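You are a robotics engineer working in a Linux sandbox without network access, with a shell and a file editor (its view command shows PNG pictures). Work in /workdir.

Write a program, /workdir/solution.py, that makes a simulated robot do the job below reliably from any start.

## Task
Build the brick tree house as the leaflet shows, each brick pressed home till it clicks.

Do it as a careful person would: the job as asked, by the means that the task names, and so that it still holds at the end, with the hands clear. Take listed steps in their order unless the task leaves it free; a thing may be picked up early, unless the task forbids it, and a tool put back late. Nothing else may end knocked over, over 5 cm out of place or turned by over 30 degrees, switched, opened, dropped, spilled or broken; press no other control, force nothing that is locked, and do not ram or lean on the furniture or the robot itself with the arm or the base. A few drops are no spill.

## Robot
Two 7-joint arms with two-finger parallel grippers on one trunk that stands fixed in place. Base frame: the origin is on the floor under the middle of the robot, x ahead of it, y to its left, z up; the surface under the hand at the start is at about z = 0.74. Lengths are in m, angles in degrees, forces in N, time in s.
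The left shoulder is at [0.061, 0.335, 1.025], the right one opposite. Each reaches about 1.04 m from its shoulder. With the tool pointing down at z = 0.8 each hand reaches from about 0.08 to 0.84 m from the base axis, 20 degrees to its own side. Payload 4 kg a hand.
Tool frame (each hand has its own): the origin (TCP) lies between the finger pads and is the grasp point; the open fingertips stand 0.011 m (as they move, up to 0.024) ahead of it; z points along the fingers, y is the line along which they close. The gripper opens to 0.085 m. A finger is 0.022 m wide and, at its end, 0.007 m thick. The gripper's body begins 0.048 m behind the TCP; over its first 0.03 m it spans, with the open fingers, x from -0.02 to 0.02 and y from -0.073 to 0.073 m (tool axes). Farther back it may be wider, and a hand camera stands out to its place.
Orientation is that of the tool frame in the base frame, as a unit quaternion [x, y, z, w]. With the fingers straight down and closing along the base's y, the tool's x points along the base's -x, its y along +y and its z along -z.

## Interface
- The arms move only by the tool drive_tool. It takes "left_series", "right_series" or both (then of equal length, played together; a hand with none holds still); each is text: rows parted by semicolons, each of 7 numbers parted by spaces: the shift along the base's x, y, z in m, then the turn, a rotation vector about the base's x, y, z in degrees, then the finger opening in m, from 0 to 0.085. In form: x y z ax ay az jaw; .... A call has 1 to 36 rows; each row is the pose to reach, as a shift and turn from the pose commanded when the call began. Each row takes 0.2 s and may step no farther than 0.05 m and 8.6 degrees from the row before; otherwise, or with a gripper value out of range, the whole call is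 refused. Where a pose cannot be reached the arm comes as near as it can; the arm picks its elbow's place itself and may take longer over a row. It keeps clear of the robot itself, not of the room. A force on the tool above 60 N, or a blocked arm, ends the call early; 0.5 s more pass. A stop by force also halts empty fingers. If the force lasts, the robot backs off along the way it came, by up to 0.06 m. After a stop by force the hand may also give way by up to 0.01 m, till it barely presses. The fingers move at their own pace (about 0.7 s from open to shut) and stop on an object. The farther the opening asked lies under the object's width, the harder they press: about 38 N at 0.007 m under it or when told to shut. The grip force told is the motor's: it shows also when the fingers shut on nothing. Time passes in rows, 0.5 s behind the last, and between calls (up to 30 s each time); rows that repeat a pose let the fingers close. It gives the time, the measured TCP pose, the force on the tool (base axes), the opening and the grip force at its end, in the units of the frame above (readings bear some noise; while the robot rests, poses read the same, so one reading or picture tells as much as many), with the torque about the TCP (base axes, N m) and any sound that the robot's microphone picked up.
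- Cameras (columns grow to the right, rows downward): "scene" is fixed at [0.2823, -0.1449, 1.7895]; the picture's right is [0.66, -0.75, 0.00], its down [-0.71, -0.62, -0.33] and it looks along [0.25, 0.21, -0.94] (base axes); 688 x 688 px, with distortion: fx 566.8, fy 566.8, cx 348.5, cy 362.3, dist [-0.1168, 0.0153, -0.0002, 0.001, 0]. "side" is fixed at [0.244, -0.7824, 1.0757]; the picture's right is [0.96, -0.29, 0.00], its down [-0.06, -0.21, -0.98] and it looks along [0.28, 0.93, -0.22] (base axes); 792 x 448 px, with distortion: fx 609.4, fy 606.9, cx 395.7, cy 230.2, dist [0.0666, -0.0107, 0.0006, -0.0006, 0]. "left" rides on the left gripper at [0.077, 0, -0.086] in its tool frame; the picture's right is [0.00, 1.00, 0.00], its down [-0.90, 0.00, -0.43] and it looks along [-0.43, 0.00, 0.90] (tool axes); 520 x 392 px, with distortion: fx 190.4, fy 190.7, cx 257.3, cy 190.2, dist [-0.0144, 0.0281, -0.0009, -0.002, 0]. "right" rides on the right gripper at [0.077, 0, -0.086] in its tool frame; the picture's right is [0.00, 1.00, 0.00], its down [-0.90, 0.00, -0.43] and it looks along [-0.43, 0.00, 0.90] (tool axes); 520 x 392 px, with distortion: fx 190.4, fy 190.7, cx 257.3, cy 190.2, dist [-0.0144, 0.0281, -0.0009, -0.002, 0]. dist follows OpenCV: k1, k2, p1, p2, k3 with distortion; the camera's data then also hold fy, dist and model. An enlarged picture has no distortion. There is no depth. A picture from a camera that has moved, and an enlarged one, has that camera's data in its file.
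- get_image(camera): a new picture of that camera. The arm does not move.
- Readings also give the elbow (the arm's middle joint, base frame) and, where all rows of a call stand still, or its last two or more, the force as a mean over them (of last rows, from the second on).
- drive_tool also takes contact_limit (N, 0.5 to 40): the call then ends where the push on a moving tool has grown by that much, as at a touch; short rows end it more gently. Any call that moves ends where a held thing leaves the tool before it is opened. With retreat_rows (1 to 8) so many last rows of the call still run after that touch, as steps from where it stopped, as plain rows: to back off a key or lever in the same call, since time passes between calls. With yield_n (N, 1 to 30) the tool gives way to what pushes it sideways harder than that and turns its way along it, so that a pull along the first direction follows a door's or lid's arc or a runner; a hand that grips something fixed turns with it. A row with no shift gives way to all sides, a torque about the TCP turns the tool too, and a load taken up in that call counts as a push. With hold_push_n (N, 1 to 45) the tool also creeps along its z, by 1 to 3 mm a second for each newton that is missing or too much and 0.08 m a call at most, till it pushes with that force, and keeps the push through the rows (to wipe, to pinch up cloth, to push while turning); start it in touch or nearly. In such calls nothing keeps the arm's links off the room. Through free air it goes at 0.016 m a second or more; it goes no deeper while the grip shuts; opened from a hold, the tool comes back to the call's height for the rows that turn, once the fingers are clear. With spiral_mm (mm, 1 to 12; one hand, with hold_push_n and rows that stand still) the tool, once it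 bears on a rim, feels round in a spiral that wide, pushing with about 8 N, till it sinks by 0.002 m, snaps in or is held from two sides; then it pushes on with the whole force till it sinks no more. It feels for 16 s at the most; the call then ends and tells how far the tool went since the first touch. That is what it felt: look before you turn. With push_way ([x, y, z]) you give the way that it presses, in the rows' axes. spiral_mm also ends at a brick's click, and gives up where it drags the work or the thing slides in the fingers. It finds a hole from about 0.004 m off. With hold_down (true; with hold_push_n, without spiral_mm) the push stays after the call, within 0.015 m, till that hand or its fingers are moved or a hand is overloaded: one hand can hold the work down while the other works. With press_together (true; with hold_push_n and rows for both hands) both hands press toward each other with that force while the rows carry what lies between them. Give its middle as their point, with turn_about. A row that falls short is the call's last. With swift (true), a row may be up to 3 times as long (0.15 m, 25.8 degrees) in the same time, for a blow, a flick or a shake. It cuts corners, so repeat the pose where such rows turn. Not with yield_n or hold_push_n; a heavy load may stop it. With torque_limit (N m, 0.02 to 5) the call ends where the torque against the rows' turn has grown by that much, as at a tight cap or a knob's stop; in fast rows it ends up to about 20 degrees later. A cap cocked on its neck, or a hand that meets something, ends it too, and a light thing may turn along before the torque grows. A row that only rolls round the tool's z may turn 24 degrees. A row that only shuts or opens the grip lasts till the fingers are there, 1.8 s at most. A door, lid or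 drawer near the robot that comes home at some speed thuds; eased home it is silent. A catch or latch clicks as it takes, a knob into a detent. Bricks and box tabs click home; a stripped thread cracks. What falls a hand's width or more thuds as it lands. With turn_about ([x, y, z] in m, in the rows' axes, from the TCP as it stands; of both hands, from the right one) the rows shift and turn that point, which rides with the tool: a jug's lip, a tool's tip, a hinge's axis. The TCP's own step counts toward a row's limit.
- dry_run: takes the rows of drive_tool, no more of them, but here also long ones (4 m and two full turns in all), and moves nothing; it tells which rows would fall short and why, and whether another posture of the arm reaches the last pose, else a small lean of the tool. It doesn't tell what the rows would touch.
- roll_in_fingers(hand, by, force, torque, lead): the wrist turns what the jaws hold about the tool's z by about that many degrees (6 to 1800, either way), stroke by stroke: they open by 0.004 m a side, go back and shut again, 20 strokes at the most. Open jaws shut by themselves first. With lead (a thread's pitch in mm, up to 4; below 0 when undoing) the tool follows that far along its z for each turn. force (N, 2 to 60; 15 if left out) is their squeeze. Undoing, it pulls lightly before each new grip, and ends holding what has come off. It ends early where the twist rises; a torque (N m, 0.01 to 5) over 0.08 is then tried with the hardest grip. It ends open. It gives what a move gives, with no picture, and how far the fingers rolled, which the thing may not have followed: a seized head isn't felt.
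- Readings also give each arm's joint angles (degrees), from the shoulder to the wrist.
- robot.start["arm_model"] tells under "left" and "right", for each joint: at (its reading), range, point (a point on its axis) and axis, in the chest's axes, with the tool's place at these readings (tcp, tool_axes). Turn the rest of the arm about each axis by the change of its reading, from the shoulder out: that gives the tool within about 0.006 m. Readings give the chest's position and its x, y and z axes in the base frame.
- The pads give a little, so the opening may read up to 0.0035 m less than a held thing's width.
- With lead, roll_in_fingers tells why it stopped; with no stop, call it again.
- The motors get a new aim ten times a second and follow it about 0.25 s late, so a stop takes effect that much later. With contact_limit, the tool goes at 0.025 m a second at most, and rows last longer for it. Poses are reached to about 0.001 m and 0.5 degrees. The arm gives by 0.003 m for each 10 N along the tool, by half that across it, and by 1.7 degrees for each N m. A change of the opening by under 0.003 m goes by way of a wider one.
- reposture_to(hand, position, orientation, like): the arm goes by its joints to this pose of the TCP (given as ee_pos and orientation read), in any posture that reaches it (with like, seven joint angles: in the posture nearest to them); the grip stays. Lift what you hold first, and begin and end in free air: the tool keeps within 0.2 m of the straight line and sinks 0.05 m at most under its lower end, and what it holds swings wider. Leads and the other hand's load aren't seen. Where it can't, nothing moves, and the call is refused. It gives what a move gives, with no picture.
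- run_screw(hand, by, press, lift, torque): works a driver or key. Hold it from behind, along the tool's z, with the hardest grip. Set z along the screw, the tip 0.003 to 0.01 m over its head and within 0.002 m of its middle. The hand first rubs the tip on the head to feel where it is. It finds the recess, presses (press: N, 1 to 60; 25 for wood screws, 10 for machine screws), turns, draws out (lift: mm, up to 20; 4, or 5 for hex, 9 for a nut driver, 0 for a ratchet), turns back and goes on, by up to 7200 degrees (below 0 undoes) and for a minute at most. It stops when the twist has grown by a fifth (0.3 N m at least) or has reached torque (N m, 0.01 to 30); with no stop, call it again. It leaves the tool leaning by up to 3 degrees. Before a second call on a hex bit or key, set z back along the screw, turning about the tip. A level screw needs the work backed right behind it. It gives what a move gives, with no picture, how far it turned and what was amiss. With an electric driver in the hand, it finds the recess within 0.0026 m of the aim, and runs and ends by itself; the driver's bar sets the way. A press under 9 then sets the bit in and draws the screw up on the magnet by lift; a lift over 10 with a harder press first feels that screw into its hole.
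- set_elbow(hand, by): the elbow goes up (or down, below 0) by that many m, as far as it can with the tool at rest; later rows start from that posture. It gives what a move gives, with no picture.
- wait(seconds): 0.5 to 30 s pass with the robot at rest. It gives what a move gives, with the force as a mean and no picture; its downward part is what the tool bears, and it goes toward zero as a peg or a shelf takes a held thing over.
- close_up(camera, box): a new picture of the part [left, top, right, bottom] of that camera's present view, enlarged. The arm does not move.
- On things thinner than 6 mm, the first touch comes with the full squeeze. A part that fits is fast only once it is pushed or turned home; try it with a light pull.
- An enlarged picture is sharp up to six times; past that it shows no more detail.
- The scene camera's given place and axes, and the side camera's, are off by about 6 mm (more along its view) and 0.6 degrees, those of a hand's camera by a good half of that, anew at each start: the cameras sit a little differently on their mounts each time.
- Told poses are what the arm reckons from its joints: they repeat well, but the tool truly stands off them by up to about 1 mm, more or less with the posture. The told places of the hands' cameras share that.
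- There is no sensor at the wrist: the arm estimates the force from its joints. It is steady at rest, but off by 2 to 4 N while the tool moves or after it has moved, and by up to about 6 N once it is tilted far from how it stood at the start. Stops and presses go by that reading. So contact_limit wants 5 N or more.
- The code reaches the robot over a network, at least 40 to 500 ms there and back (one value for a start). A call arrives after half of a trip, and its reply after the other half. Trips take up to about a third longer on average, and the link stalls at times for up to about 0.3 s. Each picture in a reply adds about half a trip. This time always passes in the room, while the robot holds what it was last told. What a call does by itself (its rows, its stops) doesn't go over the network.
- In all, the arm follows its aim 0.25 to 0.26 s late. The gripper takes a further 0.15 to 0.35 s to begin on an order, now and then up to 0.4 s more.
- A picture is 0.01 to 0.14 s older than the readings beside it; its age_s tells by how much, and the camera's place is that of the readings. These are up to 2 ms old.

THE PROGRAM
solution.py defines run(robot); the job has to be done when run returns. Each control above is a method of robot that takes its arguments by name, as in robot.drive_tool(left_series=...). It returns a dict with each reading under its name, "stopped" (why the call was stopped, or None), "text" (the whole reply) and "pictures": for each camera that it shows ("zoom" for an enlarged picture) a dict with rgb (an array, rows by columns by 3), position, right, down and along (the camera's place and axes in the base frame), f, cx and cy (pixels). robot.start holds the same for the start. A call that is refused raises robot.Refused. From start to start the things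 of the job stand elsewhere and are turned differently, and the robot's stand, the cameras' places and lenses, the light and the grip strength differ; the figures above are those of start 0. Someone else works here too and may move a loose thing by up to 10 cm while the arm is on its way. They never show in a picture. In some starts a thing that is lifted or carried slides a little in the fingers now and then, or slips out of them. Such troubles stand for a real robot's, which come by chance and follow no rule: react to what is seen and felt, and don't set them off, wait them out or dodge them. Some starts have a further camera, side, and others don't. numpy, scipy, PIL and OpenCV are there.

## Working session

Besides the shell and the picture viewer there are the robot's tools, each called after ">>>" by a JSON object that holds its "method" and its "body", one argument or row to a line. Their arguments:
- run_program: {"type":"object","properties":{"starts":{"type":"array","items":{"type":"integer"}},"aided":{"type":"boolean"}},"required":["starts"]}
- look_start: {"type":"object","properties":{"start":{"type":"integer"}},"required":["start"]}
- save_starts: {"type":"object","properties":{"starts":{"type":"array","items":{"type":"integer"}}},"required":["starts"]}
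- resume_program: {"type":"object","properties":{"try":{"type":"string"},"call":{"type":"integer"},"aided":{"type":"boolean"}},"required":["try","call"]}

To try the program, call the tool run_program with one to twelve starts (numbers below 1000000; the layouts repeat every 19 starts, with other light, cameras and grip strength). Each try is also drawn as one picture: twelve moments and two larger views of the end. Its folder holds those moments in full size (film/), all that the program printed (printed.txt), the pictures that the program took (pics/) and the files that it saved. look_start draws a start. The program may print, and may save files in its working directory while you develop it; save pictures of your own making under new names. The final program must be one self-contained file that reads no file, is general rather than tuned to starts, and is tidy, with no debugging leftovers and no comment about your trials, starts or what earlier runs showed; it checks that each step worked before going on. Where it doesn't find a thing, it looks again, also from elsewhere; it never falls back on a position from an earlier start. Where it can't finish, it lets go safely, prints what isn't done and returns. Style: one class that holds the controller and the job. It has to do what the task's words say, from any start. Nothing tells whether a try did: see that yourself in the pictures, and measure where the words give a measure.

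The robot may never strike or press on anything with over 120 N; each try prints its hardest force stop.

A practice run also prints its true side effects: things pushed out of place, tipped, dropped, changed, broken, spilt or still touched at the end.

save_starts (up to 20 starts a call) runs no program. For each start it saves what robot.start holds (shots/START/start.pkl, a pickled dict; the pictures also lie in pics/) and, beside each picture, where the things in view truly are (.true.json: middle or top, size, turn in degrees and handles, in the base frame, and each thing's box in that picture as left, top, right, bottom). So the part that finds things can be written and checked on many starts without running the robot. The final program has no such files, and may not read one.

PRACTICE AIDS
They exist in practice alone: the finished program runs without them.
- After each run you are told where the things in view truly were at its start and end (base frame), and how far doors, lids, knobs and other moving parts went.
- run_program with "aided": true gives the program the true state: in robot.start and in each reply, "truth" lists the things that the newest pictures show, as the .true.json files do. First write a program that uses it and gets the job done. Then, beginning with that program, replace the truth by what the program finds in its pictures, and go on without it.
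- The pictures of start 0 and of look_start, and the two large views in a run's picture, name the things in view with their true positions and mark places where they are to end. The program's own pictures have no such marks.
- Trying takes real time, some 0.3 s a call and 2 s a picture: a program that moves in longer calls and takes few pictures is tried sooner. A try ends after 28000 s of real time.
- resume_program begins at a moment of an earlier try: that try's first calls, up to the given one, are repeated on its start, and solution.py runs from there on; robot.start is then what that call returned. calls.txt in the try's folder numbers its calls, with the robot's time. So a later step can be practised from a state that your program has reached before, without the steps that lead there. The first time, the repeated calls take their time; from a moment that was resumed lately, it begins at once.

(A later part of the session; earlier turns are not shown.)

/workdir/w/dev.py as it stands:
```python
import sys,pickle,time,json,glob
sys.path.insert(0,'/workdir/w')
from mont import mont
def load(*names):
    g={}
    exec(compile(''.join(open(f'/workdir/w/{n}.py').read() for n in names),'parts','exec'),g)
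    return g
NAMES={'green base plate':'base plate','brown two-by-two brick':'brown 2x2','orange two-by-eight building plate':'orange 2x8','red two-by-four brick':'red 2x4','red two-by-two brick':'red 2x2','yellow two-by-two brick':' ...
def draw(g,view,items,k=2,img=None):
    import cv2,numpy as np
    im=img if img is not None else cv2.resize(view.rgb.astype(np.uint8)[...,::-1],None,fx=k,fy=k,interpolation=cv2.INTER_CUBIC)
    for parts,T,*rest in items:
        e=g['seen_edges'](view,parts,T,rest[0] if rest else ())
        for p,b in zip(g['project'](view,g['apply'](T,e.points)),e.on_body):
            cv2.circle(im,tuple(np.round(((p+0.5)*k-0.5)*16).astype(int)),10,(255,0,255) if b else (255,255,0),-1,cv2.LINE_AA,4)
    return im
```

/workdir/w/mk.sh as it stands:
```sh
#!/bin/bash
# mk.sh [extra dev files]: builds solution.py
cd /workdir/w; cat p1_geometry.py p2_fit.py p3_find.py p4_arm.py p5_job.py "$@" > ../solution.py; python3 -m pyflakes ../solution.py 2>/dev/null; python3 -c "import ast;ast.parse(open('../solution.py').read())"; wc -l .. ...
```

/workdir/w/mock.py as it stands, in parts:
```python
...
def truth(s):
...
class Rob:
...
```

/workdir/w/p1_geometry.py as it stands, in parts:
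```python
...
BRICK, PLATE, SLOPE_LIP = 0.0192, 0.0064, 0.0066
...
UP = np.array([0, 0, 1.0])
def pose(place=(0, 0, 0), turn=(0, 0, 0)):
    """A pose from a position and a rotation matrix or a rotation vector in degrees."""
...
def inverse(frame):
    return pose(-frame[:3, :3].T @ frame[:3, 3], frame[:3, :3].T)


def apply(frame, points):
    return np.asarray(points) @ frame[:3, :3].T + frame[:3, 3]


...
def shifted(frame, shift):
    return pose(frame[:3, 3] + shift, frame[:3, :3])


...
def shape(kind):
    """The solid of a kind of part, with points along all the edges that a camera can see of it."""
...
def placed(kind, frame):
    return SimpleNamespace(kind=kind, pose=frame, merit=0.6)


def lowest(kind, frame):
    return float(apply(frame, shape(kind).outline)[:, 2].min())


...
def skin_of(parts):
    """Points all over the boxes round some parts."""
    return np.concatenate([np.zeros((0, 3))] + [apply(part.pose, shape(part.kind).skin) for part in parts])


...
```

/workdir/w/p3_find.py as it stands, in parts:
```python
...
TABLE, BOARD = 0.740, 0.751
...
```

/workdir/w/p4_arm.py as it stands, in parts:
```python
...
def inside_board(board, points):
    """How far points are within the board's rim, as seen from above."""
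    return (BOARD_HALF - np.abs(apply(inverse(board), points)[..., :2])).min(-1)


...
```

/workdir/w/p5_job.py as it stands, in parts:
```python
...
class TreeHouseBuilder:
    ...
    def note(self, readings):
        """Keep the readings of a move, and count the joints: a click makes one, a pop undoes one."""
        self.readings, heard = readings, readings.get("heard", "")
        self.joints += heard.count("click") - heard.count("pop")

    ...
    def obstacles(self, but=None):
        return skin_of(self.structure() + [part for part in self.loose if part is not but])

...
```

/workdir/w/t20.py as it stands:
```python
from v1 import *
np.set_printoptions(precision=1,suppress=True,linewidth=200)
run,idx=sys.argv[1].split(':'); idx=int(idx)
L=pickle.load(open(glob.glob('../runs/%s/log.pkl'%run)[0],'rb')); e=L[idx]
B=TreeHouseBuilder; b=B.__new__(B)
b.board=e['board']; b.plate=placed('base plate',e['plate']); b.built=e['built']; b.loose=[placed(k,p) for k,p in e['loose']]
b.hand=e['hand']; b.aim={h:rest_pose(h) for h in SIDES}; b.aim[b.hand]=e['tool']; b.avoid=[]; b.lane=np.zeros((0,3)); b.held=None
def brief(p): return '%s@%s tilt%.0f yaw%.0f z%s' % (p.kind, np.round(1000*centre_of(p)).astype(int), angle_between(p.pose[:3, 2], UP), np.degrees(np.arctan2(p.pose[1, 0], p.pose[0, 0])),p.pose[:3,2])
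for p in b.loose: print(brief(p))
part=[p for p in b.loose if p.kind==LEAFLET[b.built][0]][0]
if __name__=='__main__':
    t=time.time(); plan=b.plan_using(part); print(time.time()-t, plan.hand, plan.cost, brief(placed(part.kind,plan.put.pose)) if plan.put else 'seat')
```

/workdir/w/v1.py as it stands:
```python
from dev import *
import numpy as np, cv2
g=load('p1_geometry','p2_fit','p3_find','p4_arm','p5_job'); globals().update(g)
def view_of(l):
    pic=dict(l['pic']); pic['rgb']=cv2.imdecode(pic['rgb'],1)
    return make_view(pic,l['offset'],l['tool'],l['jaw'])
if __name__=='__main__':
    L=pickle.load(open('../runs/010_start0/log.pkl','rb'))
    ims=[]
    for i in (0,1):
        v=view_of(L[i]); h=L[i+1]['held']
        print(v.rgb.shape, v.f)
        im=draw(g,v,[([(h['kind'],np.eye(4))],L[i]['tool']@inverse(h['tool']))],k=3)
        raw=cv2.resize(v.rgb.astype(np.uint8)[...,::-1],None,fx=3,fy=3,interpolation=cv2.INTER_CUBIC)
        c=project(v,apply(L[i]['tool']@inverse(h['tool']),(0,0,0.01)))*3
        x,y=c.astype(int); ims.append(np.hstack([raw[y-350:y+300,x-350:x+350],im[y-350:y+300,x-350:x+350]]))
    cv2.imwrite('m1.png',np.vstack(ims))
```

```bash
cd /workdir/w; python3 t20.py 039_start264063:98 | tail -1;  python3 t20.py 039_start264063:101 | tail -1; cat > mock2.py <<'E'
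from mock import *
import mock
class D(M):
    def seat(s):
        if s.built not in s.done and s.built in s.when:
            s.done.add(s.built); kind=s.held.kind; so=shape(kind); s.held=None; obst=s.obstacles()
            turns=[(180,0,0),(180,0,0)]+([(90,0,0),(-90,0,0)] if so.height==BRICK else [])+([(0,-90,0),(0,128,0)] if so.sloped else [(0,90,0)] if so.period==90 else [])
            for _ in range(200):
                t=turns[s.rng.integers(len(turns))]; R=pose(turn=(0,0,s.rng.uniform(0,360)))@pose(turn=t)
                c=apply(s.plate.pose,(s.rng.uniform(-.2,.2),s.rng.uniform(-.17,.17),0))
                F=shifted(R,c-apply(R,so.centre)); F=shifted(F,(BOARD-lowest(kind,F))*UP); p=placed(kind,F)
                if cdist(skin_of([p])[::3,:2],obst[:,:2]).min()>0.004 and inside_board(s.board,c)>0.02: break
            s.loose.append(p); s.note.append('\n   DROP%d %s %s %s:'%(s.built,kind,t,np.round(apply(inverse(s.plate.pose),c)[:2]*1000))); s.n0=len(s.note); return
        if s.n0: s.counts.append(len(s.note)-s.n0); s.note.append('=%d |'%s.counts[-1]); s.n0=0
        super().seat()
if __name__=='__main__':
  tot=[]
  for n in map(int,sys.argv[2:]):
    P=truth(n); m=D(Rob(n)); m.note=[]; m.rows=0; m.plate=[p for p in P if p.kind=='base plate'][0]; m.loose=[p for p in P if p is not m.plate]
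    m.done=set(); m.rng=np.random.default_rng(n+100*int(sys.argv[1])); m.when=set(m.rng.choice(np.arange(2,15),5,replace=False).tolist()); m.n0=0; m.counts=[]
    by={0:.03,1:.15,2:.16,3:.198,4:.25,5:.25,6:.198,7:.155,8:.144,9:.102,10:.15,11:.055,12:.15,13:.2,14:.146,15:.036,16:.215,17:.028,18:.178}[n]
    m.board=pose((0.661,by,BOARD)); t=time.time(); m.run(); print(n,'%.0fs'%(time.time()-t),'rows',m.rows,' '.join(m.note),flush=True); tot+=m.counts
  print('counts',sorted(tot))
E
export OMP_NUM_THREADS=1 OPENBLAS_NUM_THREADS=1; (timeout 560 python3 mock2.py 0 $(seq 0 9) > mk1.txt &  timeout 560 python3 mock2.py 0 $(seq 10 18) > mk2.txt; wait); grep -h 'counts\|Stopped\|Trying' mk1.txt mk2.txt; grep -h ' =[5-9] \| =[1-9][0-9] ' mk1.txt mk2.txt | sed 's/|.*//' | cut -c1-300; grep -h rows mk1.txt mk2.txt | cut -c1-12 | tr '\n' ' '
```

```text
3.553644895553589 left 27.724328074964774 brown 2x2@[683 368 767] tilt90 yaw-80 z[ 0.2 -1.   0. ]
7.908704996109009 left 21.119113903507035 brown 2x2@[643 368 767] tilt90 yaw180 z[0. 1. 0.]
Stopped: a joint gives no click. Parts not built in: none. Parts not clicked home: 15.
Stopped: a joint gives no click. Parts not built in: none. Parts not clicked home: 15.
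Stopped: a joint gives no click. Parts not built in: none. Parts not clicked home: 15.
Stopped: a joint gives no click. Parts not built in: none. Parts not clicked home: 15.
Stopped: a joint gives no click. Parts not built in: none. Parts not clicked home: 15.
Stopped: a joint gives no click. Parts not built in: none. Parts not clicked home: 15.
Stopped: a joint gives no click. Parts not built in: none. Parts not clicked home: 15.
Stopped: a joint gives no click. Parts not built in: none. Parts not clicked home: 15.
Stopped: a joint gives no click. Parts not built in: none. Parts not clicked home: 15.
Stopped: a joint gives no click. Parts not built in: none. Parts not clicked home: 15.
Stopped: a joint gives no click. Parts not built in: none. Parts not clicked home: 15.
Stopped: a joint gives no click. Parts not built in: none. Parts not clicked home: 15.
   DROP3 brown 2x2 (-90, 0, 0) [35. 81.]: mv:l0(brown 2x2 20.7) mv:l45(brown 2x2 26.5) mv:l0(brown 2x2 21.8) mv:l45(brown 2x2 6.8) l0 =5 
   DROP4 orange 2x8 (180, 0, 0) [ 109. -160.]: mv:l0(orange 2x8 20.7) mv:l0(orange 2x8 22.6) mv:l0(orange 2x8 21.3) mv:l0(orange 2x8 21.4) mv:l52(orange 2x8 28.5) tip l0 =7 
   DROP12 green 2x6 (-90, 0, 0) [116. 165.]: mv:l8(green 2x6 41.7) mv:l0(green 2x6 44.2) mv:l0(green 2x6 43.2) mv:l30(green 2x6 29.3) mv:r45(green 2x6 6.9) l0 =6 
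   DROP4 orange 2x8 (180, 0, 0) [ 68. 152.]: mv:r0(orange 2x8 20.6) mv:r0(orange 2x8 21.4) mv:r0(orange 2x8 21.4) mv:l52(orange 2x8 29.3) tip l0 =6 
0 15s rows 2 1 89s rows 2 2 24s rows 2 3 48s rows 2 4 84s rows 2 10 84s rows  11 142s rows 12 87s rows  13 39s rows  14 25s rows  15 87s rows  16 68s rows  
```

```bash
cd /workdir/w; grep -h 'DROP' mk1.txt mk2.txt | sed 's/|.*//; s/([a-z][a-z0-9 ]* \([0-9.]*\))/(\1)/g' | sort -k2,3 | cut -c1-200; cat p1_geometry.py | sed -n 1,75p
```

```text
   DROP10 blue slope (0, 128, 0) [  67. -160.]: l7 =1 
   DROP10 blue slope (0, 128, 0) [-85. 107.]: l19 =1 
   DROP10 blue slope (180, 0, 0) [  69. -144.]: r0 =1 
   DROP10 blue slope (180, 0, 0) [ -28. -120.]: mv:r0 l0 =2 
   DROP10 blue slope (90, 0, 0) [185.  76.]: l15 =1 
   DROP11 blue slope (0, -90, 0) [ -57. -112.]: mv:l0(20.9) mv:l45(5.7) l0 =3 
   DROP11 blue slope (0, -90, 0) [161.  -8.]: mv:l0(21.0) mv:l45(5.8) l0 =3 
   DROP11 blue slope (0, 128, 0) [-110.  120.]: mv:l7(20.9) mv:l38(24.4) tip l0 =4 
   DROP11 blue slope (0, 128, 0) [-25. 108.]: mv:r0(20.7) mv:r46(24.3) tip l0 =4 
   DROP11 blue slope (0, 128, 0) [161. -96.]: mv:l38(24.0) tip l0 =3 
   DROP11 blue slope (0, 128, 0) [182. -68.]: mv:l38(24.1) tip l0 =3 
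   DROP2 brown 2x2 (180, 0, 0) [  -8. -116.]: l8 =1 
   DROP2 brown 2x2 (180, 0, 0) [  46. -169.]: l0 =1 
   DROP2 brown 2x2 (180, 0, 0) [-199.   14.]: l0 =1 
   DROP2 brown 2x2 (180, 0, 0) [131. -31.]: l7 =1 
   DROP3 brown 2x2 (-90, 0, 0) [105.  74.]: l7 =1 
   DROP3 brown 2x2 (-90, 0, 0) [35. 81.]: mv:l0(20.7) mv:l45(26.5) mv:l0(21.8) mv:l45(6.8) l0 =5 
   DROP3 brown 2x2 (0, 90, 0) [ -90. -123.]: l0 =1 
   DROP3 brown 2x2 (90, 0, 0) [  25. -119.]: r7 =1 
   DROP6 brown 2x2 (-90, 0, 0) [192.  63.]: l15 =1 
   DROP6 brown 2x2 (0, 90, 0) [ 60. 160.]: mv:l0(21.1) mv:l52(6.9) l0 =3 
   DROP6 brown 2x2 (0, 90, 0) [-126.   67.]: mv:l22 l0 =2 
   DROP6 brown 2x2 (180, 0, 0) [ -39. -101.]: mv:l38(27.2) mv:l30(27.1) mv:l45(7.4) l0 =4 
   DROP9 brown 2x2 (-90, 0, 0) [ 114. -166.]: mv:r8(21.2) mv:r45(5.7) l0 =3 
   DROP9 brown 2x2 (0, 90, 0) [ -89. -142.]: mv:l7(21.0) mv:l45(7.7) l0 =3 
   DROP9 brown 2x2 (0, 90, 0) [-179.  -32.]: mv:l45(6.4) l0 =2 
   DROP9 brown 2x2 (180, 0, 0) [-164.   55.]: mv:l30(27.9) mv:l38(8.4) l0 =3 
   DROP9 brown 2x2 (90, 0, 0) [ 35. -85.]: mv:l38(7.9) l0 =2 
   DROP9 brown 2x2 (90, 0, 0) [-15. 133.]: mv:l38(6.9) l0 =2 
   DROP14 green 2x2 (-90, 0, 0) [-117.   44.]: mv:l30(7.2) l0 =2 
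   DROP14 green 2x2 (180, 0, 0) [ 82. 151.]: mv:l38(27.1) mv:l45(7.3) l0 =3 
   DROP14 green 2x2 (180, 0, 0) [185.  41.]: mv:l38(25.8) mv:r45(6.0) l0 =3 
   DROP14 green 2x2 (90, 0, 0) [ 149. -116.]: mv:l15(21.5) mv:l45(5.8) l0 =3 
   DROP12 green 2x6 (-90, 0, 0) [116. 165.]: mv:l8(41.7) mv:l0(44.2) mv:l0(43.2) mv:l30(29.3) mv:r45(6.9) l0 =6 
   DROP12 green 2x6 (180, 0, 0) [-146.   90.]: mv:r45(25.6) mv:r45(5.9) r0 =3 
   DROP12 green 2x6 (90, 0, 0) [-100.  126.]: mv:r38(28.2) mv:l45(6.0) r0 =3 
   DROP12 green 2x6 (90, 0, 0) [-153.  107.]: mv:l30(28.8) mv:r45(5.6) l0 =3 
   DROP13 light green 2x4 (-90, 0, 0) [ 172. -110.]: mv:l0(21.7) mv:l45(6.9) l0 =3 
   DROP13 light green 2x4 (-90, 0, 0) [ 45. 142.]: mv:l0(21.7) mv:l45(6.8) l8 =3 
   DROP13 light green 2x4 (-90, 0, 0) [-145.  -39.]: mv:l45(6.8) l0 =2 
   DROP13 light green 2x4 (-90, 0, 0) [-146.   34.]: mv:l8(21.6) mv:l45(6.7) l15 =3 
   DROP13 light green 2x4 (180, 0, 0) [-101.   94.]: mv:l30(27.9) mv:l45(7.2) l0 =3 
   DROP13 light green 2x4 (90, 0, 0) [ -95. -119.]: mv:l0(21.7) mv:l45(7.0) l0 =3 
   DROP4 orange 2x8 (180, 0, 0) [ 109. -160.]: mv:l0(20.7) mv:l0(22.6) mv:l0(21.3) mv:l0(21.4) mv:l52(28.5) tip l0 =7 
   DROP4 orange 2x8 (180, 0, 0) [ 68. 152.]: mv:r0(20.6) mv:r0(21.4) mv:r0(21.4) mv:l52(29.3) tip l0 =6 
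   DROP4 orange 2x8 (180, 0, 0) [ 76. 116.]: mv:l52(29.2) tip l0 =3 
   DROP4 orange 2x8 (180, 0, 0) [154.  61.]: mv:l52(30.3) tip l0 =3 
   DROP8 red 2x2 (-90, 0, 0) [ 121. -111.]: mv:l45(7.5) l0 =2 
   DROP8 red 2x2 (0, 90, 0) [-68. 139.]: mv:r38(6.5) l0 =2 
   DROP8 red 2x2 (180, 0, 0) [-166.  113.]: mv:l38(27.4) mv:r52(6.4) r0 =3 
   DROP8 red 2x2 (90, 0, 0) [101. 111.]: mv:l0(20.6) mv:l45(6.5) l0 =3 
   DROP5 red 2x4 (180, 0, 0) [ 177. -164.]: mv:r38(25.6) mv:r45(5.9) l0 =3 
   DROP5 red 2x4 (90, 0, 0) [-187.   78.]: mv:l30(8.1) l0 =2 
   DROP5 red 2x4 (90, 0, 0) [145. -21.]: mv:l30(10.5) l0 =2 
   DROP7 yellow 2x2 (-90, 0, 0) [65. 95.]: mv:r0(21.3) mv:r45(6.1) r8 =3 
   DROP7 yellow 2x2 (0, 90, 0) [186. -93.]: mv:r38(7.2) r0 =2 
   DROP7 yellow 2x2 (180, 0, 0) [  5. 108.]: mv:r45(26.0) mv:r45(6.0) l0 =3 
   DROP7 yellow 2x2 (90, 0, 0) [-135.  -36.]: mv:l0(21.9) mv:l45(6.1) l0 =3 
   DROP7 yellow 2x2 (90, 0, 0) [100. -75.]: mv:l0(21.6) mv:l30(7.1) l0 =3 
   DROP7 yellow 2x2 (90, 0, 0) [174. -48.]: mv:l30(8.8) l0 =2 
"""Build the brick tree house of the leaflet with two arms and their hand cameras.

Poses are 4 x 4 matrices. A part's own frame has its origin in the middle of its underside,
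x along its length (a slope falls toward +x) and z along its studs.
"""
from collections import Counter
from contextlib import suppress
from functools import lru_cache
from itertools import islice, product
from types import SimpleNamespace

import cv2
import numpy as np
from scipy.spatial import KDTree
from scipy.spatial.distance import cdist
from scipy.spatial.transform import Rotation

# ---------------------------------------------------------------- the bricks and the leaflet

PITCH, PLAY = 0.016, 0.0004
BRICK, PLATE, SLOPE_LIP = 0.0192, 0.0064, 0.0066
STUD_HEIGHT, STUD_RADIUS, STUD_BORE = 0.0042, 0.0046, 0.0029
WALL, TUBE_RADII = 0.0029, (0.0049, 0.0065)

# kind: colour, studs along, studs across, height
KINDS = {
    "base plate": ("green", 12, 6, PLATE),
    "brown 2x2": ("brown", 2, 2, BRICK),
    "orange 2x8": ("orange", 8, 2, PLATE),
    "red 2x4": ("red", 4, 2, BRICK),
    "red 2x2": ("red", 2, 2, BRICK),
    "yellow 2x2": ("yellow", 2, 2, BRICK),
    "blue slope": ("blue", 2, 2, BRICK),
    "green 2x6": ("green", 6, 2, BRICK),
    "light green 2x4": ("light green", 4, 2, BRICK),
    "green 2x2": ("green", 2, 2, BRICK),
}

# The leaflet's steps 2 to 10. All parts stand on the base plate's two middle rows.
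# kind, first stud column (of 0 to 11), bricks beneath, plates beneath, turn
LEAFLET = [
    ("brown 2x2", 2, 0, 1, 0), ("brown 2x2", 8, 0, 1, 0),
    ("brown 2x2", 2, 1, 1, 0), ("brown 2x2", 8, 1, 1, 0),
    ("orange 2x8", 2, 2, 1, 0),
    ("red 2x4", 2, 2, 2, 0), ("brown 2x2", 8, 2, 2, 0),
    ("yellow 2x2", 2, 3, 2, 0), ("red 2x2", 4, 3, 2, 0), ("brown 2x2", 8, 3, 2, 0),
    ("blue slope", 2, 4, 2, 180), ("blue slope", 4, 4, 2, 0),
    ("green 2x6", 6, 4, 2, 0),
    ("light green 2x4", 7, 5, 2, 0),
    ("green 2x2", 8, 6, 2, 0),
]
TOPS = (10, 11, 14)  # the steps whose parts have nothing on them


# ---------------------------------------------------------------- poses and shapes

UP = np.array([0, 0, 1.0])


def pose(place=(0, 0, 0), turn=(0, 0, 0)):
    """A pose from a position and a rotation matrix or a rotation vector in degrees."""
    result = np.eye(4)
    turn = np.asarray(turn, float)
    result[:3, :3] = turn if turn.ndim == 2 else Rotation.from_rotvec(turn, degrees=True).as_matrix()
    result[:3, 3] = place
    return result


def inverse(frame):
    return pose(-frame[:3, :3].T @ frame[:3, 3], frame[:3, :3].T)


def apply(frame, points):
    return np.asarray(points) @ frame[:3, :3].T + frame[:3, 3]
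```

```bash
cd /workdir/w; ./mk.sh trace.py; python3 -m pyflakes ../solution.py | head
```

```text
1966 ../solution.py
python3.13: No module named pyflakes
```

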